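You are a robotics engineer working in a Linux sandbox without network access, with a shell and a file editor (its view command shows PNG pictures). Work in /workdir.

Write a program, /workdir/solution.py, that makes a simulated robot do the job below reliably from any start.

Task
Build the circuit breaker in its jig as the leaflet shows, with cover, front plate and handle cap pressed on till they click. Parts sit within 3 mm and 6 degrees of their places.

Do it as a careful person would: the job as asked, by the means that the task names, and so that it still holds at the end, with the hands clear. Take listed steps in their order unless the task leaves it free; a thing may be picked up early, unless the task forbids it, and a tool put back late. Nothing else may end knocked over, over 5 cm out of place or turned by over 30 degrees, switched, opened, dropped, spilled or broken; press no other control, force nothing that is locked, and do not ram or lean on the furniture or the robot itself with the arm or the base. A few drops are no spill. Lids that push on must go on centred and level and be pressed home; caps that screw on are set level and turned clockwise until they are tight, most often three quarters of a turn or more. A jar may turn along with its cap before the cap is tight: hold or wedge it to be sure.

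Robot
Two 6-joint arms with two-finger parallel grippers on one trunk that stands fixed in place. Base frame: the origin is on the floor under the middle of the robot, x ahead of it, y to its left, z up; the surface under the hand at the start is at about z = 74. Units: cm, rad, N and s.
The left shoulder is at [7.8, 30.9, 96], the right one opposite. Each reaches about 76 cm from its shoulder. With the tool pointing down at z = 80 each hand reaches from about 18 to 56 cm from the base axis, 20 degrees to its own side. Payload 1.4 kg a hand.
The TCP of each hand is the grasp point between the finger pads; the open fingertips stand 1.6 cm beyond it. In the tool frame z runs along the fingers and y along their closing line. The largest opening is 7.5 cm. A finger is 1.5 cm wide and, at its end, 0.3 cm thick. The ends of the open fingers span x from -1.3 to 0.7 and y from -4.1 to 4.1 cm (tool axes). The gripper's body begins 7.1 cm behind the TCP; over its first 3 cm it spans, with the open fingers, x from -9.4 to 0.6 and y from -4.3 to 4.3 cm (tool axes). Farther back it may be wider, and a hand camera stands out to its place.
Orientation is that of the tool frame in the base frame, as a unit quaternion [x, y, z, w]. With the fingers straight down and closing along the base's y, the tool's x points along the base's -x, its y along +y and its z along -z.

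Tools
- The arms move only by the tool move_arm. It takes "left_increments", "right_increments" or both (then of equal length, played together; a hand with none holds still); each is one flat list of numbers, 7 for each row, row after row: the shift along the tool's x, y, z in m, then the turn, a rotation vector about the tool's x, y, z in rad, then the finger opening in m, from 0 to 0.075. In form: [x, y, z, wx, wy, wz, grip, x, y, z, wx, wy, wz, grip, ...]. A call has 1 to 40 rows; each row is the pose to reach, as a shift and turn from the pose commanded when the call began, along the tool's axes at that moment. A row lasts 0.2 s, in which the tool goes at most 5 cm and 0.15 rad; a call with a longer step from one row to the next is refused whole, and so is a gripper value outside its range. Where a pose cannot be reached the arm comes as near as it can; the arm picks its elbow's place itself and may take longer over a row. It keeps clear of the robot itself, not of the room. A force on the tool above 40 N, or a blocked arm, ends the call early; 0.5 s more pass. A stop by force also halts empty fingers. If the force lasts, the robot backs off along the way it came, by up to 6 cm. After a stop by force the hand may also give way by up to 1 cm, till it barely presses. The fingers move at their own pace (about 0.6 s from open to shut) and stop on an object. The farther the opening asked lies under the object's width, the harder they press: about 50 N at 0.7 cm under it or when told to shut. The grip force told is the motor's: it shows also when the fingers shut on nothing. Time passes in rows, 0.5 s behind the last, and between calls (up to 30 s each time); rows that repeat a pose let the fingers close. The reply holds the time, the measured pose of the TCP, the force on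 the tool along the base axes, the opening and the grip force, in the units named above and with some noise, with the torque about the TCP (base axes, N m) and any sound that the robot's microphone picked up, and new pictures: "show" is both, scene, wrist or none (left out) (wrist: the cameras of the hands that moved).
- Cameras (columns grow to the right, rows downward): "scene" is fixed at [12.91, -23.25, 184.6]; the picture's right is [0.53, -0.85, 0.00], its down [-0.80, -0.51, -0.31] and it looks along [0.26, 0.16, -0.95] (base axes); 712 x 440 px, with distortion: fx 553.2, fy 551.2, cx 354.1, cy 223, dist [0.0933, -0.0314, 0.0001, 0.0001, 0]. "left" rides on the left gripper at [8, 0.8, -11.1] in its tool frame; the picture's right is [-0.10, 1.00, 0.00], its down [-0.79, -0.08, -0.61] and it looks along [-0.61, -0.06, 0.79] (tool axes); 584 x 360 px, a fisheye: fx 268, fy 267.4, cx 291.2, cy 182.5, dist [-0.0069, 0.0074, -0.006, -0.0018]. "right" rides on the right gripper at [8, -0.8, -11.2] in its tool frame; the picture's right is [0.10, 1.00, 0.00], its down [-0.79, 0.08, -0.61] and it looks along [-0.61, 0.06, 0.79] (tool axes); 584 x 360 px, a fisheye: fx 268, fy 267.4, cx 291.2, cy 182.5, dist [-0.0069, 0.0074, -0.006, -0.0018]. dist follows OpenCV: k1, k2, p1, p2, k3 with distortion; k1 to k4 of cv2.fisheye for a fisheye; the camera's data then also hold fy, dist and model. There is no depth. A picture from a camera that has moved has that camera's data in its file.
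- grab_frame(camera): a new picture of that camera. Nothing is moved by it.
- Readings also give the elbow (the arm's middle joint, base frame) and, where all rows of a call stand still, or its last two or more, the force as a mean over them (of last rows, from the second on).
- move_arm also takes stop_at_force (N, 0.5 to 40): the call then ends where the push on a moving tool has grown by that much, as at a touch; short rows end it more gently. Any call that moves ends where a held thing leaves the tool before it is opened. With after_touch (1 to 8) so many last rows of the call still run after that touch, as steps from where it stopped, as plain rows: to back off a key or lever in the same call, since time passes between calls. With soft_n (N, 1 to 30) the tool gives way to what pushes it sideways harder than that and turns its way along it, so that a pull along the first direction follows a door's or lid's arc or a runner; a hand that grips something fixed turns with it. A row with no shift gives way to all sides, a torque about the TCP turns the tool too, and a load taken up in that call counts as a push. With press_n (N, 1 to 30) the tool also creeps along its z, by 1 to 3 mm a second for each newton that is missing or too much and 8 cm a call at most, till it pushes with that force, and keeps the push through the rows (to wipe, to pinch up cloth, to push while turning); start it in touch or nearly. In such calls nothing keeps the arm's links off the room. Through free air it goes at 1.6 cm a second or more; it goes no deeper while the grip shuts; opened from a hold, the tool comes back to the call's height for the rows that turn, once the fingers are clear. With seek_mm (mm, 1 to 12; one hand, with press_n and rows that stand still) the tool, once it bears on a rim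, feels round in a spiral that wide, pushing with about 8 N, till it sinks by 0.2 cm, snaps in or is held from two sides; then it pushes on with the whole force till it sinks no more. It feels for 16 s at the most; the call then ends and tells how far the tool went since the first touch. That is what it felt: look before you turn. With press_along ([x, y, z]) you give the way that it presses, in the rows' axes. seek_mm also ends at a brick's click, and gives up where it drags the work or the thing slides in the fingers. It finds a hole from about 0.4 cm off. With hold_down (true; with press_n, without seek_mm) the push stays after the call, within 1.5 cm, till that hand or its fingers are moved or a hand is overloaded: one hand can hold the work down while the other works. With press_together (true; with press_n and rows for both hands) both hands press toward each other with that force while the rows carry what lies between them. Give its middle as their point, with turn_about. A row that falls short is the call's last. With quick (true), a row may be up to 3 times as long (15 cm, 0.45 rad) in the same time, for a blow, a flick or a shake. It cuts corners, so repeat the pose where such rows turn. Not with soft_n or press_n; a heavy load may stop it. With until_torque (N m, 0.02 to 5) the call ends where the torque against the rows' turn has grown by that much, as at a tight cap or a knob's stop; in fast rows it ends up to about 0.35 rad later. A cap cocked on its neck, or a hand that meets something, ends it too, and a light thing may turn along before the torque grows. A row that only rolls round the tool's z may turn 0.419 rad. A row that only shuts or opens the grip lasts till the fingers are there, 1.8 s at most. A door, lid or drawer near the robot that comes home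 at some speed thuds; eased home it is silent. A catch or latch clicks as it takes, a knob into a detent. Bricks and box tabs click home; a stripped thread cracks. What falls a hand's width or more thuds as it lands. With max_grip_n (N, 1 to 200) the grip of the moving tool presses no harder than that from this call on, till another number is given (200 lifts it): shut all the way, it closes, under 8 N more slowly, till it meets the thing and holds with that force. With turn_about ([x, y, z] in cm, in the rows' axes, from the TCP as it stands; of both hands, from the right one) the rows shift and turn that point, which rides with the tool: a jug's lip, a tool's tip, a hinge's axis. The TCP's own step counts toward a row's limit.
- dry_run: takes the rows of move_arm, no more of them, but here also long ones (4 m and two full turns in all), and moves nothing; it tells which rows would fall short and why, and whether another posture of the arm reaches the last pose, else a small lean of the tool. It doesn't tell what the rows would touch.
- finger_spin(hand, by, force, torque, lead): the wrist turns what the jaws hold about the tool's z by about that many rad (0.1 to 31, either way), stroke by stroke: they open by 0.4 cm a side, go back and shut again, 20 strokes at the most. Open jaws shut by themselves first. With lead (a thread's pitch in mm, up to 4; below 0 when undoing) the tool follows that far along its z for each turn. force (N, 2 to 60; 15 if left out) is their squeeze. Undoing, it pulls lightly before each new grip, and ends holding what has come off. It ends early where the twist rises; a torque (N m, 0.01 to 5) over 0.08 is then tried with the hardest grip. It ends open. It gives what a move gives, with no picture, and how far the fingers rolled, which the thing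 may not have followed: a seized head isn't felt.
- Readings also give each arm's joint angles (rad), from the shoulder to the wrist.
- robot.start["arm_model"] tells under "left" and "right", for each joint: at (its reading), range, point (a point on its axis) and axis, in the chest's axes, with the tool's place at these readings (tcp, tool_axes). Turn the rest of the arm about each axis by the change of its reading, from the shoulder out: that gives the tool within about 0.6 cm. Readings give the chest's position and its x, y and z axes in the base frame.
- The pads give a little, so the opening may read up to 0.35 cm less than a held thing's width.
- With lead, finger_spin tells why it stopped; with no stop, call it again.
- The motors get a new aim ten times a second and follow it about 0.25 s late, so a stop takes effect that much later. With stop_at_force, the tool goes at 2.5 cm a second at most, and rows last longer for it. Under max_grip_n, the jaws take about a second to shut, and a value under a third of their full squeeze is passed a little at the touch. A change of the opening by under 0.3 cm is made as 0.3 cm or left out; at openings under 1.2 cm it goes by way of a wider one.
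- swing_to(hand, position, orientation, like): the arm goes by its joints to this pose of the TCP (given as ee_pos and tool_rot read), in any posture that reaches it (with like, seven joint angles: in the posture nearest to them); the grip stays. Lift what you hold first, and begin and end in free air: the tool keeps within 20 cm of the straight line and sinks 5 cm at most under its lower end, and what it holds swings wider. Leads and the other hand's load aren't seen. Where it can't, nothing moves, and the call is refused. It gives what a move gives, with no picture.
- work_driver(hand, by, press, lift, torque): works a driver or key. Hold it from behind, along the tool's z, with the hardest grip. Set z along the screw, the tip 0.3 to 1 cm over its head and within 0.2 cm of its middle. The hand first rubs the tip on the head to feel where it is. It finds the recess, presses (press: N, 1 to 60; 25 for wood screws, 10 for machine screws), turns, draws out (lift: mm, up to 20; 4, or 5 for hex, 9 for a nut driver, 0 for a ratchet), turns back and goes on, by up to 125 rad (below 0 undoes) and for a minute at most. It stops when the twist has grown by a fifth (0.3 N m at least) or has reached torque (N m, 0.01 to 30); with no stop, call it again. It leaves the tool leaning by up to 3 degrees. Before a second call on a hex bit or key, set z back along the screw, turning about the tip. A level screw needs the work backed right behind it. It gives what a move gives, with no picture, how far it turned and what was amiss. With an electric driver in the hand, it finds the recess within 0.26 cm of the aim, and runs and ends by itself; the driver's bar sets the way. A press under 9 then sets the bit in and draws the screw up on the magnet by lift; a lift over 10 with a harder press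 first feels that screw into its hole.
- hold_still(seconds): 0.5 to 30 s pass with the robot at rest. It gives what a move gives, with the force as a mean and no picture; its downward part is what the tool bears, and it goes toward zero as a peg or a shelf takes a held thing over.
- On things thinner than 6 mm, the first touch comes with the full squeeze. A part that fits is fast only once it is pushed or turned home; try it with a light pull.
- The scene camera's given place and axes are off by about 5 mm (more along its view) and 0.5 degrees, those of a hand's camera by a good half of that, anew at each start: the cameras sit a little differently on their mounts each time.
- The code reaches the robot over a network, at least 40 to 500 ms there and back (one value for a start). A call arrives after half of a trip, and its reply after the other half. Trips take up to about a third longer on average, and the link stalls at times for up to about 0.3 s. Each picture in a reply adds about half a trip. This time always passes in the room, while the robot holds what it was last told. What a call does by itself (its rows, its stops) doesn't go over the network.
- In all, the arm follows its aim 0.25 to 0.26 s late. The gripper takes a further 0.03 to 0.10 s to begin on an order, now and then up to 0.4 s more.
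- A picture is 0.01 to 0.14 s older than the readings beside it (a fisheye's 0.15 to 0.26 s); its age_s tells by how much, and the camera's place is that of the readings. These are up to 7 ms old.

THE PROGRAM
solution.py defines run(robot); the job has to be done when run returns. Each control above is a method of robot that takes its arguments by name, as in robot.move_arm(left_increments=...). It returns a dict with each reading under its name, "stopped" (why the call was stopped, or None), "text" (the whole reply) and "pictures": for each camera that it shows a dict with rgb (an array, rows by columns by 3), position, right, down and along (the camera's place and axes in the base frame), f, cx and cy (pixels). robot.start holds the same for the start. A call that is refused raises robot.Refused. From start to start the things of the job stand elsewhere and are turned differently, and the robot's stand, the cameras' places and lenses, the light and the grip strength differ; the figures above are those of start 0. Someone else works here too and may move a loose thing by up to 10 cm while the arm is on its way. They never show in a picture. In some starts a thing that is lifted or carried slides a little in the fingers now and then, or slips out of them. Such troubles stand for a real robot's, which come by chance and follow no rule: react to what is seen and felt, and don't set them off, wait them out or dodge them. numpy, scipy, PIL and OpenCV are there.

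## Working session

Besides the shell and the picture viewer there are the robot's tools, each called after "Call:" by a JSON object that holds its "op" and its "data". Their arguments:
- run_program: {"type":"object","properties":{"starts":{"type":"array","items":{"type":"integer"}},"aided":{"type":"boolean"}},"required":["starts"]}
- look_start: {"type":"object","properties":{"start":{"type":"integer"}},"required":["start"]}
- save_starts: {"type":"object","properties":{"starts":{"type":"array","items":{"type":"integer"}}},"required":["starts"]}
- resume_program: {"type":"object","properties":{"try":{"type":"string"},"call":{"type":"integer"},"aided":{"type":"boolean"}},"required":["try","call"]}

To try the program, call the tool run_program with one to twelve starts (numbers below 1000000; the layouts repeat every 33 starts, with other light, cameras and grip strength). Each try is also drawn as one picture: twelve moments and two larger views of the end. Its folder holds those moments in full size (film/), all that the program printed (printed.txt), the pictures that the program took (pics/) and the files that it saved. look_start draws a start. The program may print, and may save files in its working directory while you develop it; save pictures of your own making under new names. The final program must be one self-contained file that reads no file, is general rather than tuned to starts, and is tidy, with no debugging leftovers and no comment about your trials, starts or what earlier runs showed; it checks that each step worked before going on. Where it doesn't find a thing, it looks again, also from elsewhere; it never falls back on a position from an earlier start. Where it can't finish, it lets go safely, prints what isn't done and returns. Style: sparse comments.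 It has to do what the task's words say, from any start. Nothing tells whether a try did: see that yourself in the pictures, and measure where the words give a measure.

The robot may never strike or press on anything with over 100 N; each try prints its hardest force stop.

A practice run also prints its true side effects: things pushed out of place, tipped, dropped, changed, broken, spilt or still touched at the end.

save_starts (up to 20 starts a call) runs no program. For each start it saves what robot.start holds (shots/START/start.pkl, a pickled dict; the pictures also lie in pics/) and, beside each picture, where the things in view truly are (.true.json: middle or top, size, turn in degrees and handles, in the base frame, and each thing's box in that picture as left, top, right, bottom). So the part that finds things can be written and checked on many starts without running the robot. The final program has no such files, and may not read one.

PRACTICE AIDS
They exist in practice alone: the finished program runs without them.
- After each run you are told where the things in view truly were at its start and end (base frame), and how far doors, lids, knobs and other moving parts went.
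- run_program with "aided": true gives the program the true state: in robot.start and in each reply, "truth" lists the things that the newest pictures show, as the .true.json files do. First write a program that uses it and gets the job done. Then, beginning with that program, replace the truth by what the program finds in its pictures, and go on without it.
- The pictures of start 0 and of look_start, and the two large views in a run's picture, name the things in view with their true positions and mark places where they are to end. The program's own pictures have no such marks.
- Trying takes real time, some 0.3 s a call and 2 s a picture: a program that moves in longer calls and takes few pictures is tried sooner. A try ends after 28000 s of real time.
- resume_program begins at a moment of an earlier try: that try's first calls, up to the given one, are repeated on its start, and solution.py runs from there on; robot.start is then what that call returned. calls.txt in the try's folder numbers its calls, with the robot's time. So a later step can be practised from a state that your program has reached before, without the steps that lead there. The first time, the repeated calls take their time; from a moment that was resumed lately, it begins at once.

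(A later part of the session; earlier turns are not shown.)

```bash
cd /workdir && ls && wc -l src/*.py && cat src/l_work.py
```

```text
an1.py
ba.py
brief.py
build.sh
cal37.pkl
crops.py
dev.py
devlog.py
e1.py
ed.py
fake.py
final.py
fit2.py
fit3.py
fit4.py
fit5.py
fit6.py
fit7.py
fit_finger.pkl
fitfinger.py
fitpart.py
fk2.py
fkfit.py
fuse1.py
fuse2.py
geo.py
jigm.py
old
only.py
p1.py
p2.py
p3.py
partm.py
pics
py
redo.py
runs
shots
shrink.py
sight.pkl
slam0.py
solution.py
src
src_016
src_017
src_018
src_020
src_021
src_023
src_025
src_026
src_028
src_029
start0
stat_end.py
stat_sight.py
stats1.py
stock
stress.py
swell.pkl
t1.py
t10.py
t11.py
t12.py
t13.py
t14.py
t15.py
t16.py
t17.py
t18.py
t19.py
t2.py
t20.py
t21.py
t22.py
t23.py
t24.py
t25.py
t26.py
t27.py
t28.pkl
t28.py
t29.pkl
t29.py
t3.py
t30.pkl
t30.py
t31.py
t31.txt
t4.py
t40.py
t41.py
t42.py
t43.py
t44.py
t45.py
t46.py
t47.py
t48.py
t49.py
t5.py
t50.pkl
t50.py
t51.py
t6.py
t7.py
t8.py
t9.py
tidy.py
tones.py
v
x1.py
x2.py
x3.py
x4.py
x5.py
xlib.py
   106 src/a_base.py
   124 src/b_shape.py
   159 src/c_parts.py
   197 src/d_view.py
    80 src/e_chain.py
   188 src/f_arm.py
    84 src/g_relief.py
   177 src/h_world.py
   320 src/i_find.py
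   385 src/j_plan.py
   451 src/k_close.py
   406 src/l_work.py
  2677 total


# ---------------------------------------------------------------- taking and putting down

def stand_off(world, plan):
    arm, tool, relief = plan.arm, plan.thing.place @ plan.grasp, world.relief()
    arm.grip = plan.opening
    top = shifted(tool, EZ * (relief.headroom(arm, tool) + 0.7))
    for back in (3, 1.5, 0):
        way = np.array([shifted(top, -tool[:3, 2] * s) for s in np.linspace(0, back, 4)])
        if arm.room(way).min() > 0 and relief.air(arm, way).min() > 0.5:
            break
    return way[-1]


def grab(world, plan):
    arm, thing = plan.arm, plan.thing
    tool, high = thing.place @ plan.grasp, np.inf
    for allowed in (0.3, 0.35, 0.5, 0.6):
        arm.stroke(tool, world.relief().headroom(arm, tool))
        off = untwist(inv(tool) @ arm.tool)  # dev
        say('   at', off[:3], np.degrees(off[3:]), arm.force)
        before, high = high, arm.tool[2, 3] - tool[2, 3]
        down = high < max(0.7, before - 0.25) and norm(arm.learn(0.7, 0.7)) < allowed
        if down or high > max(0.7, before - 0.25):
            break
    if not down:
        raise Trouble('the fingers do not get down round the %s' % thing.kind.name, thing.middle)
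    if plan.grasps is PINCHES:
        arm.lower(shifted(tool, -EZ), 1)
    arm.set_grip(0)
    say('   grip %.2f of %.2f' % (arm.opening, plan.width))
    if not max(plan.width - 0.4, plan.width / 3) < arm.opening < plan.span + 0.3:
        arm.release(plan.opening)
        raise Trouble('the fingers missed the %s' % thing.kind.name, thing.middle)
    world.things.remove(thing)
    for other in filter(is_stray, world.things):
        other.astray |= norm(other.middle - thing.middle) < 8
    arm.held = Held(world, arm, thing, inv(plan.shut @ twist(untwist(inv(tool) @ arm.tool) * (1, 0, 1, 0, 1, 0))))
    arm.held.astray = thing.kind is BARRIER or isinstance(plan.grasps, Clutches)


def fetch(world, plan, wary):
    arm, thing = plan.arm, plan.thing
    near = stand_off(world, plan)
    world.travel(arm, shifted(near, EZ * 2), plan.opening)
    arm.rehearse(near)
    if is_stray(thing):
        return grab(world, plan)
    view = arm.picture()
    confirm(world, view, thing)
    signs = cap_signs(world, view, thing) if thing.kind is CAP else [0]
    if signs[0] < max(signs) - 0.4:
        thing.sure = False
        raise Trouble('the handle cap lies another way round')
    if wary and intruder(world, view, (thing.place @ plan.grasp)[:3, 3], 7, thing):
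        raise Trouble('something stands next to the %s' % thing.kind.name, thing.middle)
    lean = min(tilt(near @ DOWN) / 40, 1.1) ** 2 if plan.drop else 0  # a leaning hand tends to take a part too deep
    plan.grasp = plan.grasp @ pose(EZ * -arm.overshoot * lean)
    grab(world, plan)
    arm.overshoot = np.clip(arm.overshoot + 0.6 * lean * (inv(plan.shut) - arm.held.place)[2, 3], 0, 0.45)


def hand_over(world, plan):
    """Each hand comes in from its own side; the one that gives keeps still till the other has hold."""
    giver, onward, taker = plan.arm, plan.onward, plan.onward.arm
    offered, away = plan.goal @ inv(giver.held.place), retreat(giver)
    waiting = shifted(plan.goal @ onward.grasp, EZ * 6 - away)
    world.travel(giver, shifted(offered, away))
    world.drive(taker, waiting, onward.opening)
    giver.slide(offered)
    onward.thing = Thing(BARRIER, giver.tool @ giver.held.place)
    world.things.append(onward.thing)
    try:
        near = stand_off(world, onward)
        taker.slide(near)
        taker.rehearse(near)
        grab(world, onward)
    except Trouble as trouble:
        world.things.remove(onward.thing)
        taker.slide(shifted(taker.tool, EZ * 3))
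        taker.slide(waiting)
        raise Trouble(str(trouble))
    giver.release(giver.opening + 1.6)
    giver.slide(giver.tool @ pose(EZ * -5), 1.5)
    giver.slide(shifted(giver.tool, away))


def let_go(world, arm, place, host=None):
    """Opens the fingers as wide as there is room for and takes the hand up. Gives the part and the pose that it was let go at."""
    held, relief = arm.held, world.relief()
    arm.relax()
    tool = arm.tool
    least = np.clip(relief.gap(tool, held.width + 0.4), 0.05, 0.35) - 0.05
    spreads = list(itertools.takewhile(lambda s: relief.gap(tool, held.width + s + 0.4) > least, np.arange(0.3, 2, 0.2)))
    thing = Thing(held.kind, place, host, True)
    thing.home = True if not host or held.kind.clicks and arm.clicked else None
    world.things.append(thing)
    arm.release(held.width + max(spreads + [0.6]))
    arm.slide(shifted(arm.tool, EZ * (world.relief().headroom(arm, arm.tool) + 1)), 1.2)
    return thing, tool


def put_down(world, arm, goal, wary):
    held, kind = arm.held, arm.held.kind
    tool = goal @ inv(held.place)
    near = shifted(tool, EZ * (world.relief().headroom(arm, tool) + 2.5))
    world.travel(arm, shifted(near, EZ * 2))
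    arm.rehearse(near)
    view = arm.picture()
    held.slid(world, view)
    middle = apply(goal, kind.shape.centre)
    if wary and intruder(world, view, middle, kind.shape.radius + 3):
        raise Trouble('the spot for the %s is not free' % kind.name, middle)
    tool = goal @ inv(held.place)
    if arm.room(tool) < -0.1 or world.relief().gap(tool, held.width) < -0.3:
        tool = shifted(near, -EZ * (apply(near @ held.place, kind.shape.points)[:, 2].min() - TABLE))
    arm.stroke(shifted(tool, -EZ * 0.6), near[2, 3] - tool[2, 3] - 1)
    say('   down', (arm.tool @ held.place - goal)[:3, 3], arm.force)
    if arm.tool[2, 3] > tool[2, 3] + (1.6 if held.astray else 0.7):
        raise Trouble('the spot for the %s is not free' % kind.name, middle)
    thing, _ = let_go(world, arm, flattened(kind, arm.tool @ held.place))
    thing.astray = held.astray


def set_aside(world, arm):
    """Puts what the hand holds on a free spot of the table."""
    kind, relief, now = arm.held.kind, world.relief(), arm.tool @ arm.held.place
    goals = np.array([shifted(turn(EZ, a), spot) @ pose(-apply(rest, kind.shape.centre) * (1, 1, 0)) @ rest
                      for rest in kind.rests for spot in free_spots(world, kind, relief) for a in range(0, 360, 15)])
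    tools = goals @ inv(arm.held.place)
    cost = strain(arm, tools, 4) + np.linalg.norm(tools[:, :3, 3] - arm.tool[:3, 3], axis=1) / 30 + DICE.random(len(tools))
    cost += 9 * np.maximum(0.2 - relief.gap(tools, arm.opening + 1.5), 0) - 4 * goals[:, 2, :3] @ now[2, :3]
    put_down(world, arm, goals[np.argmin(cost)], False)


# ---------------------------------------------------------------- fitting a part in

class Doubt:
    """How far a part may truly be from where it is believed to be, narrowed down by where it comes to rest."""

    SPOTS = np.array(list(itertools.product(np.arange(-0.48, 0.5, 0.04), repeat=2)))

    def __init__(self, sight, vague):
        self.errors = (DICE.standard_t(4, (3000, 3)) * 0.05 + DICE.standard_t(3, (3000, 1)) * 0.1 * sight) * vague
        self.short, self.weights = 0.4 * DICE.random(3000) ** 4, np.ones(3000)

    def passing(self, xy, play, blur):
        off = np.abs(xy[..., None, :] + self.errors[:, :2])
        return 0.9 / (1 + np.exp(np.minimum((off - play) / blur, 30))).prod(-1)

    def aim(self, gates):
        return self.SPOTS[np.argmax(self.passing(self.SPOTS, gates[:, 1:].min(0), 0.03) @ self.weights)]

    def through(self, rest, gates, lowest, highest):
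        """Takes in where the part came to rest; gives the chance that it has passed these guides."""
        z, free, held_up = rest[2] + self.errors[:, 2], 1, 0.003
        for level, *play in gates:
            passes = self.passing(rest[:2], play, 0.02)
            held_up, free = held_up + free * (1 - passes) * np.exp(-0.5 * ((z - level) / 0.1) ** 2), free * passes
        down = free * np.exp(-0.5 * ((z - np.clip(z, lowest, highest + self.short)) / 0.1) ** 2)
        self.weights, chance = self.weights * (held_up + down), self.weights @ down
        return chance / self.weights.sum()


def peck(arm, seat, top, levels):
    """Lowers the held part over its seat from level to level, till it is held up. Gives where it has got to."""
    levels = np.hstack([levels[0]] + [np.linspace(a, b, int((a - b) / 1.2) + 2)[1:] for a, b in zip(levels, levels[1:])])
    for k, z in enumerate(levels):
        tool = shifted(seat @ inv(arm.held.place), EZ * z)
        if k:
            arm.lower(tool, levels[k - 1] - z)
        else:
            arm.stroke(tool, top - z)
            arm.learn(0.3)
        off = untwist(inv(seat) @ arm.tool @ arm.held.place)
        say('   peck', off[:3], np.degrees(off[3:]), '%.2f' % z, arm.force, arm.clicked)
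        if off[2] > z + 0.5:
            break
    return off[:3]


def feel_in(world, plan):
    """Brings the held part down into its seat, a little aside each time that it comes to rest on a rim."""
    arm, held, kind, relief = plan.arm, plan.arm.held, plan.thing.kind, world.relief()
    seat, doubt, lag, arm.clicked = world.jig.place @ plan.goal, None, np.zeros(3), False
    tool = seat @ inv(held.place)
    top = max(relief.headroom(arm, tool), kind.gates[0, 0] + 0.6)
    edge_on = kind is BARRIER or abs(tool[0, :3] @ held.sight) > 0.74
    world.travel(arm, shifted(tool, EZ * (top + 2.3)))
    arm.rehearse(shifted(tool, EZ * (top + 0.3)))

    def hover():
        arm.slide(shifted(arm.tool, EZ * (max(top + 1.5, 5.5) - (arm.tool @ held.place - seat)[2, 3])), 1.5)

    for attempt in range(24):
        moved = not doubt
        if kind is BARRIER:
            hover()
        if attempt % 3 == 1 or not doubt:
            view = arm.picture()
            seen = find_seat(world, view, kind, plan.goal)
            seat = seat @ twist(untwist(inv(seat) @ seen) / 2) if doubt else seen
            moved |= held.slid(world, view)
        if edge_on and moved and kind is not BARRIER:
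            hover()
        if edge_on and moved or kind is BARRIER:
            side = side_view(world, arm, plan.goal)
            moved |= bool(side) and measure_held(world, arm, side, plan.goal, seat, 0 if moved else 0.2)
        if moved:
            tool = world.jig.place @ plan.goal @ inv(held.place)
            doubt = Doubt(held.deep * held.sight @ held.place[:3, :3], held.vague)
            drop = max(0.1 - relief.holding(tool, held.width), 0)
            if drop > max(kind.drop + 0.3, kind.gates[-1, 0] / 2) or arm.room(tool) < -0.1:
                raise Trouble('the %s sits badly in the fingers' % kind.name)
            top = max(relief.headroom(arm, tool), kind.gates[0, 0] + 0.6)
            floor = drop - 0.3 if drop > 0.3 else -0.9
            gates = kind.gates[kind.gates[:, 0] > min(floor + 0.25, kind.gates[0, 0] - 0.01)]
        aim = np.r_[doubt.aim(gates), 0] - lag
        miss = peck(arm, seat @ pose(aim), top, sorted({max(z - 0.9, floor) for z in (*gates[:, 0], 0)}, reverse=True))
        chance = doubt.through(aim + miss, gates, -9 if drop else 0, max(drop, 0.3 * kind.clicks))
        lag += 0.25 * (np.clip(miss, -0.15, 0.15) - lag) * (1, 1, 0)
        say('   aim', aim[:2], 'through %.2f drop %.2f' % (chance, drop))
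        if chance > max(0.9 - 0.1 * attempt, 0.5) or arm.clicked and kind.clicks:
            return
    raise Trouble('the %s does not go in' % kind.name)


def push(world, arm, tool, width, forces):
    """Presses with the fingertips on the top of a part, over where they held it."""
    opening, back = arm.grip, arm.tool
    arm.set_grip(width - 1.1)
    arm.stroke(shifted(tool, -EZ * (world.relief().gap(tool, arm.grip) + 0.4)), 2.4)
    arm.press(apply(arm.tool, (0.1, 0, 1.6)), forces)
    arm.slide(back, 1.2)
    arm.set_grip(opening)


def take_back(world, plan, thing, place, grasp):
    """Takes hold again of a part that lies askew in its seat."""
    again = copy.copy(plan)
    again.thing, again.opening, again.grasp, again.shut = thing, plan.arm.grip, grasp, grasp
    seat, thing.local = thing.local, place
    try:
        grab(world, again)
    finally:
        thing.local = seat


def settle(world, plan, thing, tool, fussy):
    """Sees to it that a part which was let go at that pose is home."""
    arm, kind, back, opening = plan.arm, thing.kind, plan.arm.tool, plan.arm.grip
    for pushes in range(3):
        home, place = sits(world, arm, thing)
        if home and not kind.clicks:
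            thing.local = place
            return
        say('   DOES NOT SIT')
        off = np.full(6, 9) if place is None else np.abs(untwist(inv(thing.local) @ place))
        if (off > (1.2, 1.2, 3, 0.3, 0.3, 0.3)).any():
            raise Trouble('the %s is not in its place' % kind.name)
        if norm(arm.tool - back) > 1:
            world.travel(arm, shifted(back, EZ * 2), opening)
            arm.slide(back)
        if pushes == 2 or off[:2].max() > 0.5:
            break
        push(world, arm, tool, plan.width, FIRM if kind.clicks else (8,))
        if kind.clicks and arm.clicked:
            return
    if fussy:
        take_back(world, plan, thing, place, inv(thing.place) @ tool)
        raise Trouble('the %s does not sit right' % kind.name)
    world.doubts.append('the %s may not be home' % kind.name)


def insert(world, plan, fussy):
    arm, held, kind, seat = plan.arm, plan.arm.held, plan.thing.kind, world.jig.place @ plan.goal
    try:
        feel_in(world, plan)
    except Trouble:
        if not arm.held and norm((arm.tool @ held.place - seat)[:2, 3]) < 4:
            world.things.append(Thing(kind, plan.goal, world.jig, True))
            world.things[-1].home = None
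        raise
    if kind.clicks and not arm.clicked:
        arm.press(apply(arm.tool @ held.place, kind.shape.centre), FIRM)
        if not arm.clicked and norm((arm.tool @ held.place - seat)[:3, 3]) > 0.8:
            raise Trouble('the %s does not click' % kind.name)
    say('   end', untwist(inv(seat) @ arm.tool @ held.place)[:3])
    thing, tool = let_go(world, arm, plan.goal, world.jig)
    if not thing.home:
        settle(world, plan, thing, tool, fussy)
        thing.home = True


def empty_hands(world):
    for arm in world.arms:
        if arm.held:
            set_aside(world, arm)


def next_move(world, kind, seat):
    things = [t for t in world.all(kind) if t.host is not world.jig]
    if not things:
        look_everywhere(world, kind)
        raise Trouble('no %s is to be seen' % kind.name)
    for thing in things:
        if thing.astray:
            examine_stray(world, thing)
        if not thing.sure:
            examine(world, thing)
    return plan_move(world, things, seat)


def carry_out(world, plan, troubles):
    """Does what is left to do of a plan."""
    if not any(arm.held for arm in world.arms):
        fetch(world, plan, troubles < 2)
    if plan.onward and plan.arm.held:
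        hand_over(world, plan)
    plan = plan.onward or plan
    if plan.drop is None:
        put_down(world, plan.arm, plan.goal, troubles < 2)
    else:
        insert(world, plan, troubles < 6)
        if plan.thing.kind in ORDER[:ORDER.index(COVER)]:
            check_neighbours(world, plan.arm)


def put_right(world):
    """Looks after the parts in the jig that may not be home, and takes out one that is not. Gives that move."""
    for thing in [t for t in world.things if t.home is None]:
        recheck(world, thing)
    for thing in [t for t in world.things if not t.home] + [t for t in world.loose() if t.kind is not BARRIER and overlap(t, world.jig)]:
        if thing.astray:
            examine_stray(world, thing)
        plan = cheapest(relay(world, thing, rest=rest) for rest in {0, rest_of(thing.kind, thing.place)})
        if plan.cost > 9:
            plan = cheapest([plan, relay(world, thing, rest=None)])
        if np.isinf(plan.cost):
            world.things.remove(thing)
            raise Trouble('the %s lies askew in the jig, out of reach of the fingers' % thing.kind.name, thing.middle)
        thing.home = None if thing.host else True
        return plan


def advance(world):
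    """Brings the next part to its seat, by way of other spots on the table where need be."""
    troubles, spot, plan, left, kind = 0, None, None, len(open_steps(world)), open_steps(world)[0][0]
    for _ in range(26):
        try:
            if spot is not None:
                look_again(world, spot, kind)
                spot = None
            mark(world, troubles)
            if not any(arm.held and arm.held.kind is BARRIER and arm.held.troubles < 2 for arm in world.arms):
                plan = None
                empty_hands(world)
                world.solve(1)
                plan = put_right(world)
                if not plan and len(open_steps(world)) < left:
                    return
                plan = plan or next_move(world, *open_steps(world)[0])
            say(plan.thing.kind.name, (plan.onward or plan).goal[:3, 3], describe(world, plan))
            carry_out(world, plan, troubles)
        except Trouble as trouble:
            say('TROUBLE', trouble)
            troubles, spot = troubles + 1, trouble.spot
            if troubles > 11:
                raise
            if plan:
                plan.shun()
            for arm in world.arms:
                if arm.held:
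                    arm.held.troubles += 1
    raise Trouble('a part cannot be brought to its place')


def clear_away(world):
    for _ in range(4):
        try:
            empty_hands(world)
            for arm in world.arms:
                world.park(arm)
            return
        except Trouble as trouble:
            print('While clearing away:', trouble)


def open_steps(world):
    return [(kind, seat) for kind in ORDER for seat in kind.seats if not world.all(JIG) or not world.occupant(kind, seat)]


def run(robot):
    world = World(robot)
    try:
        take_stock(world)
        while open_steps(world):
            advance(world)
    except Trouble as trouble:
        print('Stopped: %s. Not fitted: %s.' % (trouble, ', '.join(kind.name for kind, _ in open_steps(world))))
    clear_away(world)
    if world.doubts:
        print('Not sure: %s.' % '; '.join(world.doubts))
    elif not open_steps(world):
        print('The circuit breaker is built.')
```

```bash
cd /workdir && cat src/k_close.py
```

```text
# ---------------------------------------------------------------- close looks

def line_of_sight(view, fit):
    sight = apply(fit.place, fit.focus) - view.place[:3, 3]
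    return sight / norm(sight)


def levelled(view, fit, thing, doubt=0.04):
    """How far to move a fit along its line of sight towards the thing's height: a part's size tells its distance poorly."""
    focus, sight = apply(fit.place, fit.focus), line_of_sight(view, fit)
    back = norm(focus - view.place[:3, 3]) * swell(thing.kind, sight)
    rise = apply(thing.place, fit.focus)[2] - focus[2] - back * sight[2]
    return sight * (back + rise * sight[2] / (sight[2] ** 2 + doubt + (tilt(view.tool @ DOWN) / 45) ** 2))


def sight(world, view, thing, place, reach):
    """The thing near that place, as a close picture shows it: (score, fit)."""
    shape, hidden = thing.kind.shape, world.scene(view, [thing])
    middle = pose(apply(place, shape.centre))
    poses = [middle @ turn(EZ, a) @ inv(middle) @ place for a in (0, -10, 10, -20, 20)[:1 if thing.kind is RACK else 5]]
    likeness, guess = search(view, shape, poses, reach, hidden)[0]
    fit = Fit(view, [(shape, place)] + hidden, (2, 2, 0.25, 0.004, 0.004, 0.3), (6, 4, 3, 2, 2, 2), guess=guess)
    say('   sight %.2f+%.2f' % (likeness, fit.score), (fit.place - place)[:3, 3], '%.1f' % heading(fit.place @ inv(place)))
    return likeness + fit.score, fit


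def confirm(world, view, thing):
    """Corrects the place of a part, and the calibration for this posture, from a close picture. A barrier goes by its slot."""
    thing = thing.host or thing
    fallen = tilt(thing.place) > 5 and thing.kind is not CAP
    if thing.kind is not JIG:
        score, fit = sight(world, view, thing, thing.place, 0.5 if thing.kind is RACK else 1.5)
        if score < (0.7 if fallen or thing.kind in (TOGGLE, RACK) else 1.0):
            raise Trouble('the %s is not where it was' % thing.kind.name, thing.middle)
        place = shifted(fit.place, levelled(view, fit, thing))
        world.move(thing, shifted(place, EZ * (thing.place - place)[2, 3]))
        if fit.score < 0.6 or fallen:
            return
        world.sightings.append(Sighting(view, thing, fit))
    fit = Fit(view, world.case(view), (0.6, 0.6, 0.4, 0.008, 0.008, 0.02), (8, 6, 4, 3, 2, 2))
    if fit.score > 0.65 and fit.seen > 150:
        world.sightings.append(Sighting(view, world.jig, fit))
    before, place = view.tool, thing.place  # dev
    world.solve()
    view.arm.locate(view)
    say('   solved', (view.tool - before)[:3, 3], (thing.place - place)[:3, 3])


def intruder(world, view, point, radius, own=None):
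    """Whether something that is not known stands near a point."""
    spots = [spot for spot in blobs(world, [view], 3.5) if norm((spot - point)[:2]) < radius]
    return any(not own or cv2.pointPolygonTest(footprint(own), tuple(spot[:2]), True) < -1 for spot in spots)


def lettering(view, kind, place):
    """How well the top of a part matches its label, read upright."""
    text, width = kind.label
    ink = cv2.putText(np.zeros((120, 300), np.uint8), text, (20, 90), cv2.FONT_HERSHEY_SIMPLEX, 3, 255, 13)
    x, y, w, h = cv2.boundingRect(ink)
    ink = cv2.resize(ink[y:y + h, x:x + w], (int(width / 0.04), 15), interpolation=cv2.INTER_AREA)
    ink = cv2.GaussianBlur(np.pad(ink, 3).astype(np.float32), (0, 0), 1.2)
    x, y = np.meshgrid(np.arange(0.6, -0.61, -0.04), np.arange(1, -1.01, -0.04), indexing='ij')
    top = np.stack([x, y, 0 * x + kind.shape.hi[2]], -1)
    seen = view.sample(view.pixels(apply(place, top)).reshape(*x.shape, 2))[..., 0]
    return np.abs(cv2.matchTemplate(seen, ink, cv2.TM_CCOEFF_NORMED)).max()


def ridge(profile):
    return profile - np.maximum(np.minimum.accumulate(profile), np.minimum.accumulate(profile[::-1])[::-1])


def cap_signs(world, view, thing):
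    """How much a picture speaks for each way round of the cap: its top has a white line, its foot the socket."""
    x, y = np.meshgrid(np.linspace(-0.5, 0.5, 21), np.linspace(-0.75, 0.75, 11), indexing='ij')
    eye, signs = view.place[:3, 3], np.zeros(4)
    for k, place in enumerate(thing.place @ CAP.twins):
        points = apply(place, np.c_[x.ravel(), y.ravel(), np.full(x.size, CAP.shape.hi[2])])
        far = np.linalg.norm(points - eye, axis=1)
        rays = (points - eye) / far[:, None]
        facing = -rays.mean(0) @ place[:3, 2]
        if facing > 0.3 and (cast(world.scene(view, [thing]), eye, rays)[0] < far).mean() < 0.1:
            red, green, _ = np.moveaxis(view.sample(view.pixels(points).reshape(*x.shape, 2)), -1, 0)
            pale, middle = green[:, 1:-1].mean(1) / (red[:, 1:-1].mean(1) + 1), red[7:14].mean(0)
            hollow = 1 - middle[4:7].mean() / (min(middle[:2].mean(), middle[-2:].mean()) + 1)
            if ridge(pale).max() > 0.15:
                signs[k] += 2.5
            elif hollow > 0.11:
                signs[k - 2] += min(7 * hollow, 2.5)
            elif facing > 0.45:
                signs[[k, k - 2]] -= 0.5
    return signs


def spine_step(world, view, thing, place):
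    """How much a picture speaks for a barrier lying that way round: the step of its spine shows as a thin line."""
    x, z = np.meshgrid(np.arange(-2.56, -1.3, 0.04), np.arange(0.5, 5.2, 0.2))
    eye = view.place[:3, 3]
    ahead = apply(inv(place), eye) - (-1.96, 0, 2.8)
    points = apply(place, np.stack([x, 0 * x + 0.14 * np.sign(ahead[1]), z], -1)).reshape(-1, 3)
    far, uv = np.linalg.norm(points - eye, axis=1), view.pixels(points)
    clear = view.inside(uv) & (cast(world.scene(view, [thing]), eye, (points - eye) / far[:, None])[0] > far)
    rows = clear.reshape(x.shape).all(1)
    if rows.sum() < 6 or ahead[0] < 0.2 * norm(ahead) or abs(ahead[1]) < 0.3 * norm(ahead):
        return 0
    light = np.median(np.log(view.sample(uv.reshape(*x.shape, 2)).sum(2)[rows] + 30), 0)
    return np.clip(max(ridge(light)[6:-8].max(), ridge(-light)[6:-8].max()) / 0.04 - 1, -0.5, 1.5)


def top_edge(view, place):
    """How thick the top of a standing barrier shows at its one end, in the middle and at its other end."""
    x, y = np.meshgrid(np.linspace(-2.6, 2.6, 53), np.linspace(-0.46, 0.46, 47), indexing='ij')
    light = view.sample(view.pixels(apply(place, np.stack([x, y, 0 * x + 5.6], -1))).reshape(*x.shape, 2))[..., ::2].sum(2)
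    slopes = [np.gradient(zone.mean(0)) for zone in (light[:5], light[12:-12], light[-5:])]
    return np.array([(slope[23:].argmin() + 23 - slope[:23].argmax()) * 0.02 for slope in slopes])


def flattened(kind, place):
    """The nearest place in which the part rests on the table."""
    rest = kind.rests[rest_of(kind, place)]
    level = turn(EZ, heading(place @ inv(rest))) @ rest
    return shifted(level, (apply(place, kind.balance) - apply(level, kind.balance)) * (1, 1, 0) + EZ * TABLE)


def find_spine(world, views, thing):
    """The place of a stray barrier, with its spine where the pictures show it."""
    facing, level = thing.place[:3, 1], max(thing.place @ BARRIER.twins, key=lambda t: t[2, 2])
    places = [free_fit(world, [view], BARRIER, level, (0.4, 0.4, 0.2, 0.03, 0.03, 0.03), [thing]).place for view in views]
    evidence = np.sum([[spine_step(world, view, thing, way) for way in place @ BARRIER.twins] for view, place in zip(views, places)], 0)
    say('   spine', evidence)
    if level[2, 2] > 0.8:
        thick = np.median([top_edge(view, place) for view, place in zip(views, places)], 0) - 0.3
        evidence = np.maximum(evidence, 0) / 2 + thick @ np.array([(20, 6, -6, 0), (-14, 14, -14, 0), (-6, 6, 20, 0)]) - (2, 3, 2, 0)
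        say('   top', thick, evidence)
    place = level @ BARRIER.twins[evidence.argmax()]
    return max(place, place @ CAPSIZE, key=lambda t: t[:3, 1] @ facing + 2 * t[2, 2])


def examine_stray(world, thing):
    """Finds anew, from near by, how a part lies that may have fallen or be propped on something."""
    kind, middle, views = thing.kind, thing.middle, []
    for arm, bearing in itertools.product(world.nearest_arms(middle), (0, 45, -45, 90, -90, 130, -130)):
        if len(views) < 5:
            views += clearest(world, world.look(arm, middle, 17, 0, 20, bearing), middle, 2, [thing])
    world.things.remove(thing)
    relief, options = world.relief(world.all(RACK) + world.all(BARRIER)), []
    for fit in sorted(stray_fits(world, views, kind, np.r_[middle[:2], TABLE], 5), key=lambda f: -f.score * f.seen):
        flat = flattened(kind, fit.place)
        place = flat if kind is not BARRIER and np.abs(apply(flat - fit.place, kind.shape.points)[:, 2]).max() < 0.5 else fit.place
        if len(options) < 6 and plausible(world, relief, kind, place) and not any(alike(kind, place, t, 0.5, 0.2) for _, t in options):
            options.append((2 * fit.score if kind is BARRIER else judge(world, Thing(kind, place), views, 0.4)[0], place))
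    if kind is not BARRIER:
        options.append((judge(world, thing, views, 0.6)[0] + 0.1 if views else 1, thing.place))
    say('   astray', kind.name, *['%.2f %s %s |' % (s, apply(t, kind.shape.centre), t[2, :3]) for s, t in options])
    score, place = max(options[:1] if kind is BARRIER else options, key=lambda option: option[0], default=(0, None))
    if score < 0.8:
        raise Trouble('the %s is not where it was' % kind.name, middle)
    world.things.append(thing)
    world.move(thing, as_before(kind, place, thing.place))
    if kind is BARRIER:
        thing.local, thing.sure = find_spine(world, views, thing), True
    thing.astray = False


def examine(world, thing):
    """Settles which way round a part stands that looks much the same when turned."""
    kind, evidence = thing.kind, np.zeros(len(thing.kind.twins))
    for arm, bearing in itertools.product(world.nearest_arms(thing.middle), (0, 90, -90, 45, -45, 130, -130)):
        views = world.look(arm, thing.middle, 16, 0, 25 if kind is CAP else 10, bearing)
        for view in clearest(world, views, thing.middle, kind.shape.radius, [thing]):
            if kind is TOGGLE:
                scores = np.array([sight(world, view, thing, way, 1.5)[0] for way in thing.place @ kind.twins])
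                if scores.max() < 0.65:
                    raise Trouble('the %s is not where it was' % kind.name, thing.middle)
                evidence += 8 * scores
                continue
            confirm(world, view, thing)
            if kind is CAP:
                evidence += cap_signs(world, view, thing)
            else:
                evidence += [10 * lettering(view, kind, way) for way in thing.place @ kind.twins]
        say('   examine', kind.name, evidence)
        if np.diff(np.sort(evidence))[-1] > 1:
            break
    world.move(thing, thing.place @ kind.twins[evidence.argmax()])
    thing.sure = True


def look_again(world, spot, sought):
    """Forgets the loose parts round a spot that are no longer there, and finds them anew."""
    spot, views = np.r_[spot[:2], TABLE], []
    for arm, (far, lean, bearing) in itertools.product(world.nearest_arms(spot), ((30, 0, 0), (26, 10, 60), (26, 10, -60))):
        if len(views) < 3:
            views += world.look(arm, spot, far, 0, lean, bearing)
    spots = [spot]
    for thing in [t for t in world.things if t.kind in ORDER and t.host is not world.jig and (t.kind is sought or not t.host)]:
        seeing = clearest(world, views, thing.middle, thing.kind.shape.radius, [thing])[:3]
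        if seeing and norm(thing.middle - spot) < 18:
            score, fits = judge(world, thing, seeing, 1.0)
            say('   still there?', thing.kind.name, thing.middle, '%.2f' % score, np.array([fit.score for fit in fits]))
            if max(fit.score for fit in fits) < 0.4 if thing.host else score < 1.0 or norm((thing.middle - spot)[:2]) < 1:
                world.things.remove(thing)
                spots += [thing.middle] * (norm((thing.middle - spot)[:2]) > 4)
    detect_missing(world, views, spots, sought)


def look_everywhere(world, sought):
    """Looks over the whole table for what is missing, from other places each time."""
    views = [view for arm in world.arms for spot in SURVEY[arm.side]
             for view in world.look(arm, np.r_[spot + DICE.uniform(-5, 5, 2), TABLE], 28, DICE.uniform(-40, 40))]
    views += [view for arm in world.arms for view in world.look(arm, world.jig.middle, 26, 0, 15, DICE.uniform(-60, 60))]
    detect_missing(world, views, [world.jig.middle + EX * x for x in (-5, 5)], sought)


def texture(view):
    detail = np.log(view.rgb + 15)
    detail -= cv2.GaussianBlur(detail, (0, 0), 2.5)
    return detail / np.sqrt(cv2.GaussianBlur((detail ** 2).sum(2), (0, 0), 4) + 0.002)[..., None]


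class Held(Thing):
    """A part in the fingers; its place is given in the tool's frame.

    vague, deep: how much less sure that is than after a plain grip, all round and along the camera's line of sight.
    """

    def __init__(self, world, arm, thing, guess):
        super().__init__(thing.kind, guess)
        self.width, self.troubles, ahead = arm.opening, 0, apply(guess, thing.kind.shape.centre) - arm.eye[:3, 3]
        self.vague, self.deep = 1, 2.5 if thing.kind is BARRIER else 1 + (tilt(arm.tool @ DOWN) / 40) ** 2
        self.bias, self.sight = ahead * swell(thing.kind, arm.tool[:3, :3] @ ahead), ahead / norm(ahead)
        if thing.kind is not BARRIER:
            view = arm.picture()
            fit = self.fit(world, view, (0.4, 0.05, 0.3, 0.003, 0.006, 0.006), view.tool)
            self.bias = levelled(view, fit, thing, 0.35) @ view.tool[:3, :3]
            change = untwist(inv(guess) @ shifted(inv(view.tool) @ fit.place, self.bias))
            self.local = guess @ twist(change * np.clip(fit.score / 0.3 - 1, 0, 1))
            self.remember(view, fit)
            off = untwist(self.local @ inv(guess))  # dev
            say('   held %.2f' % fit.score, off[:3], np.degrees(off[3:]), 'bias %.2f' % self.bias[2])

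    def shown(self, view):
        return self.kind.shape, view.tool @ shifted(self.local, -self.bias)

    def fit(self, world, view, spread, frame, guess=None):
        return Fit(view, [self.shown(view)] + world.scene(view, [self]), spread, (8, 6, 4, 3, 2, 2), frame, guess)

    def remember(self, view, fit):
        window = np.stack(np.meshgrid(np.arange(120, 460), np.arange(60, 330)), -1)
        which = cast([self.shown(view), (hand(round(view.opening, 1)), view.tool)], view.place[:3, 3], view.rays(window))[3]
        part, fingers = (cv2.dilate(np.float32(which == k).reshape(window.shape[:2]), np.ones((n, n))) for k, n in ((0, 3), (1, 5)))
        self.mask = part * (1 - fingers)
        self.look = texture(view)[60:330, 120:460] * self.mask[..., None]
        self.score, self.sight = fit.score, line_of_sight(view, fit) @ view.tool[:3, :3]

    def still(self, view):
        """Whether the part shows on the very pixels that it did."""
        now = texture(view)[35:355, 114:466]
        scale = (self.look ** 2).sum() * cv2.matchTemplate((now ** 2).sum(2), self.mask, cv2.TM_CCORR)
        match = cv2.matchTemplate(now, self.look, cv2.TM_CCORR) / np.sqrt(np.maximum(scale, 1e-6))
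        say('   still %.2f of %.2f' % (match[24:27, 5:8].max(), match.max()))
        return match[24:27, 5:8].max() >= max(match.max(), 0.35)

    def slid(self, world, view):
        """Whether the part has slid in the fingers; if so, its place follows."""
        if self.kind is BARRIER or self.still(view):
            return False
        shape, across = self.kind.shape, np.cross(view.tool[:3, 1], EZ)
        upright = pose(view.tool[:3, 3], np.c_[across / norm(across), view.tool[:3, 1], np.cross(across / norm(across), view.tool[:3, 1])])
        fit = self.fit(world, view, (0.1, 0.03, 0.4, 0.003, 0.02, 0.006), upright)
        if fit.score < 0.75 * self.score:
            poses = [view.tool @ turn(EY, a) @ self.local for a in (0, -10, 10, -20, 20, -35, 35)]
            others = [self.fit(world, view, (1, 0.03, 1, 0.003, 0.5, 0.006), upright, guess)
                      for _, guess in search(view, shape, poses, 1.5, world.scene(view, [self]))[:3]]
            fit = max([fit] + [other for other in others if other.score > fit.score + 0.15], key=lambda f: f.score)
        seen = shifted(inv(view.tool) @ fit.place, self.bias)
        moved = np.sqrt((np.cross(apply(seen, shape.marks) - apply(self.local, shape.marks), self.sight) ** 2).sum(1).mean())
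        off = untwist(seen @ inv(self.local))  # dev
        say('   hand %.2f' % fit.score, off[:3], np.degrees(off[3:]), 'moved %.2f' % moved)
        if fit.score < 0.4 or moved < 0.1:
            return False
        self.local, self.vague = seen, 1.6
        self.remember(view, fit)
        return True


def side_viewpoint(world, arm, tool, goal):
    """From where the other hand sees a place in the jig from the side, well clear of this one."""
    other, point = world.other(arm), apply(world.jig.place @ goal, EZ * 5)
    (x, y, _), way = point - other.chain.base, -EY * np.sign(other.chain.base[1])
    across, taken = 90 * way[1] - np.degrees(np.arctan2(y, x)), cKDTree(apply(tool, HAND_POINTS))
    for far, lean, share in itertools.product((26, 31, 36, 41), (35, 25), (0.7, 0.4, 1, 0.2)):
        t = world.viewpoint(other, point, far, 0, lean, across * share)
        if t is not None and extent(t[None], other.grip, way) + extent(tool[None], arm.grip, -way) < 0:
            if taken.query(apply(t, np.vstack([HAND_POINTS, finger_points(other.grip)])))[0].min() > 8:
                return t


def side_view(world, arm, goal):
    """The other hand's picture of a place in the jig, if it gets one."""
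    other, viewpoint = world.other(arm), side_viewpoint(world, arm, arm.tool, goal)
    if viewpoint is None:
        world.park(other)
        return None
    if norm((other.tool - viewpoint)[:3, 3]) > 2:
        world.drive(other, viewpoint)
    view = other.picture()
    view.beside = [(hand(round(arm.opening, 1)), arm.tool)]
    return view


def find_square(view, place, hidden, reach, angles, cell=0.05):
    """A barrier shows as a plain square, whatever lies behind it. Gives (score, its shift and turn in its own plane)."""
    shape, eye, slack, found = BARRIER.shape, view.place[:3, 3], int(reach / cell), []
    middle = place @ pose(shape.centre)
    face = 0.14 * np.sign(apply(inv(middle), eye)[1])
    wide, high = np.rint(np.ptp(shape.points, axis=0)[::2] / cell).astype(int) + 1
    x, z = np.meshgrid(*[(np.arange(n + 2 * slack) - (n - 1) / 2 - slack) * cell for n in (wide, high)])
    sides, ends, inner = np.zeros((3, high, wide), np.float32)
    sides[:, [0, -1]], ends[[0, -1]], inner[5:-5, 5:-5] = 1, 1, -0.06
    for angle in np.radians(angles):
        points = apply(middle @ twist(np.r_[0, face, 0, 0, angle, 0]), np.stack([x, 0 * x, z], -1))
        rays = (points - eye)[::4, ::4]
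        far = np.linalg.norm(rays, axis=2)
        clear = cast(hidden, eye, (rays / far[..., None]).reshape(-1, 3))[0].reshape(far.shape) > far - 0.1
        clear = cv2.resize(cv2.erode(clear.astype(np.float32), np.ones((5, 5))), x.shape[::-1])
        if not (clear[np.hypot(x, z) < 2] > 0.5).any():
            continue
        seen = np.log(view.sample(view.pixels(points).reshape(*x.shape, 2)) + 15)
        dz, dx = (np.linalg.norm(d, axis=2) / cell for d in np.gradient(seen, axis=(0, 1)))
        unlike = np.linalg.norm(seen - np.median(seen[(np.hypot(x, z) < 2) & (clear > 0.5)], axis=0), axis=2)
        total = sum(cv2.matchTemplate(np.float32(np.tanh(m) * clear), t, cv2.TM_CCORR)
                    for m, t in ((dx / 0.8, sides), (dz / 0.8, ends), (np.maximum(unlike / 0.2 - 1, 0), inner)))
        row, col = np.unravel_index(total.argmax(), total.shape)
        length = ((sides + ends) * clear[row:row + high, col:col + wide]).sum()
        shift = rot(EY * angle) @ (np.array([col - slack, 0, row - slack]) * cell)
        found.append((total.max(), total.max() / max(length, 100), np.r_[shift, 0, angle, 0]))
    return max(found, key=lambda f: f[0], default=(0, 0, np.zeros(6)))[1:]


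def measure_held(world, arm, view, goal, seat, least):
    """Corrects the place of a part in the fingers by how the side view shows it over its seat. Gives whether it has."""
    held, middle = arm.held, pose(arm.held.kind.shape.centre)
    place, hidden = find_seat(world, view, held.kind, goal) @ inv(seat) @ arm.tool @ held.place, world.scene(view)
    if held.kind is BARRIER:
        score, change = find_square(view, place, hidden, 0.8, np.arange(-6, 6.1, 0.5))
        if score < 0.5 or np.abs(change[[0, 2, 4]] / (0.8, 0.8, 0.1)).max() > 0.9:
            change = find_square(view, place, hidden, 2.2, np.arange(-36, 37, 2), 0.1)[1]
            score, more = find_square(view, place @ middle @ twist(change) @ inv(middle), hidden, 0.3, np.arange(-2, 2.1, 0.5))
            change = untwist(twist(change) @ twist(more))
    else:
        fit = Fit(view, [(held.kind.shape, place)] + hidden, (0.4, 0.1, 0.2, 0.003, 0.02, 0.006), (8, 6, 4, 3, 2, 2))
        score, change = fit.score - 0.1, untwist(inv(place @ middle) @ fit.place @ middle) * (1, 0, 0.5, 0, 1, 0)
    say('   side %.2f' % score, change[:3], np.degrees(change[3:]))
    if score < 0.45 or norm(change * (1, 1, 0.5, 0, 2.8, 0)) < least:
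        return False
    held.local, held.deep = held.local @ middle @ twist(change) @ inv(middle), 0.6
    held.bias = held.bias + held.local[:3, :3] @ change[:3]
    return True


def barrier_sits(world, view, thing):
    seat = find_seat(world, view, BARRIER, thing.local)
    score, off = find_square(view, seat, world.scene(view, [thing]), 1.2, np.arange(-12, 12.1))
    say('   side sits %.2f' % score, off[:3], np.degrees(off[3:]))
    return score > 0.3 and norm(off[:3]) < 0.35 and abs(off[4]) < 0.1


def find_seat(world, view, kind, goal):
    """Where the picture puts a place in the jig."""
    jig, reaches, shapes = world.jig, (6, 4, 3, 2, 2, 2), world.case(view)
    frame = pose((jig.place @ goal)[:3, 3])
    fit = Fit(view, shapes, (0.3, 0.3, 0.2, 0.004, 0.004, 0.008), reaches, frame)
    for step in (0.5, 1, 1.5):
        if fit.score < 0.66 - step / 8 and fit.seen > 80:
            fit = max([fit] + [Fit(view, shapes, (0.6, 0.6, 0.3, 0.006, 0.006, 0.012), reaches, frame, shifted(jig.place, step * d))
                               for d in (EX, -EX, EY, -EY)], key=lambda f: f.score * (f.seen > 80))
    if fit.score > 0.65 and fit.seen > 80:
        world.sightings.append(Sighting(view, jig, fit))
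    place = fit.place if fit.score > 0.4 and fit.seen > 40 else jig.place
    off = untwist(inv(goal) @ inv(jig.place) @ fit.place @ goal)  # dev
    say('   jig %.2f %d' % (fit.score, fit.seen), off[:3], np.degrees(off[3:]))
    for host in world.all(kind.host):
        shapes = [(host.kind.shape, place @ host.local)] + world.scene(view, [host])
        fit = Fit(view, shapes, (0.06, 0.06, 0.002, 0.0002, 0.0002, 0.01), reaches[2:])
        off = untwist(inv(place @ host.kind.seats[0]) @ fit.place)  # dev
        say('   host %.2f %d' % (fit.score, fit.seen), off[:3], np.degrees(off[3:]))
        place = (fit.place if fit.score > 0.4 else place @ host.local) @ inv(host.kind.seats[0])
    return place @ goal


def whereabouts(world, views, thing):
    """Whether these pictures together show a part in its seat, and where in the jig, if at all. No more are taken than needed."""
    shape, middle, place, weight, pull = thing.kind.shape, pose(thing.kind.shape.centre), None, 0, 0
    play = np.diag([0.1, 0.1, 0.06, *[0.035 if thing.kind is BARRIER else 0.012] * 2, 0.03]) ** 2
    for view in views:
        seat, hidden = find_seat(world, view, thing.kind, thing.seat), world.scene(view, [thing])
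        fit = Fit(view, [(shape, seat)] + hidden, (0.3, 0.3, 0.3, 0.05, 0.05, 0.05), (8, 6, 4, 3, 2, 2))
        if fit.score < 0.45 and fit.seen > 20:
            poses = [seat @ middle @ turn(axis, a) @ inv(middle) for axis in (EX, EY, EZ) for a in (-16, -6, 6, 16)]
            fits = [Fit(view, [(shape, seat)] + hidden, (1, 1, 1, 0.2, 0.2, 0.2), (6, 4, 3, 2, 2, 2), guess=guess)
                    for _, guess in search(view, shape, poses, 2.5, known=hidden)[:3]]
            fit = max([fit] + [f for f in fits if f.seen > 20 and norm(apply(f.place - seat, shape.centre)[:2]) < 2], key=lambda f: f.score)
        say('   sits %.2f %d' % (fit.score, fit.seen))
        if fit.score > 0.45:
            sighting, to_middle = Sighting(view, thing, fit), adjoint(inv(middle))
            sure = np.linalg.inv(to_middle @ np.linalg.inv(sighting.white.T @ sighting.white) @ to_middle.T + play / 2)
            weight, pull = weight + sure, pull + sure @ to_middle @ (untwist(inv(seat) @ view.place @ inv(sighting.back)) + sighting.pull)
            off = np.linalg.solve(weight, pull)
            misfit = off @ np.linalg.solve(np.linalg.inv(weight) + play / 2, off)
            say('   off', off[:3], np.degrees(off[3:]), 'misfit %.1f' % misfit)
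            if misfit < 12:
                return True, thing.seat @ twist(np.clip(off, -0.12, 0.12) * (1, 1, 0, 0, 0, 1))
            place = thing.seat @ middle @ twist(off) @ inv(middle)
    return place is not None and norm(off[:3]) < 0.2 and norm(off[3:]) < 0.07, place


def views_round(world, arms, thing):
    for arm, bearing in itertools.product(arms, (0, 70, -70)):
        views = world.look(arm, thing.middle, 20, 0, 20, bearing)
        yield from clearest(world, views, thing.middle + EZ * thing.kind.shape.centre[2], 1, [thing])


def sits(world, arm, thing):
    """The whereabouts of a part that this hand has let go, as seen from over it or else from farther off."""
    side = thing.kind is BARRIER and side_view(world, arm, thing.local)
    if side and barrier_sits(world, side, thing):
        return True, thing.local
    return whereabouts(world, itertools.chain([] if side else [arm.picture()], views_round(world, [arm], thing)), thing)


def recheck(world, thing):
    """Finds out whether a part is home or lies near its seat; if it is not to be seen there, it is forgotten."""
    home, place = whereabouts(world, views_round(world, world.nearest_arms(thing.middle), thing), thing)
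    if place is None:
        world.things.remove(thing)
        raise Trouble('the %s is not in its place' % thing.kind.name, thing.middle)
    thing.home, thing.astray, thing.local = home and not thing.kind.clicks, not home and thing.kind is not BARRIER, place


def check_neighbours(world, arm):
    """Casts doubt on the parts that were fitted before and no longer show where they should."""
    view = arm.latest
    jig = find_seat(world, view, JIG, np.eye(4))
    for thing in [t for t in world.things[:-1] if t.host is world.jig]:
        fit = Fit(view, [(thing.kind.shape, jig @ thing.local)] + world.scene(view, [thing]),
                  (0.1, 0.1, 0.03, 0.003, 0.003, 0.02), (4, 3, 2, 2))
        if fit.seen > 60 and fit.score < 0.3:
            say('   GONE?', thing.kind.name, thing.local[:3, 3], '%.2f %d' % (fit.score, fit.seen))
            thing.home = None
```

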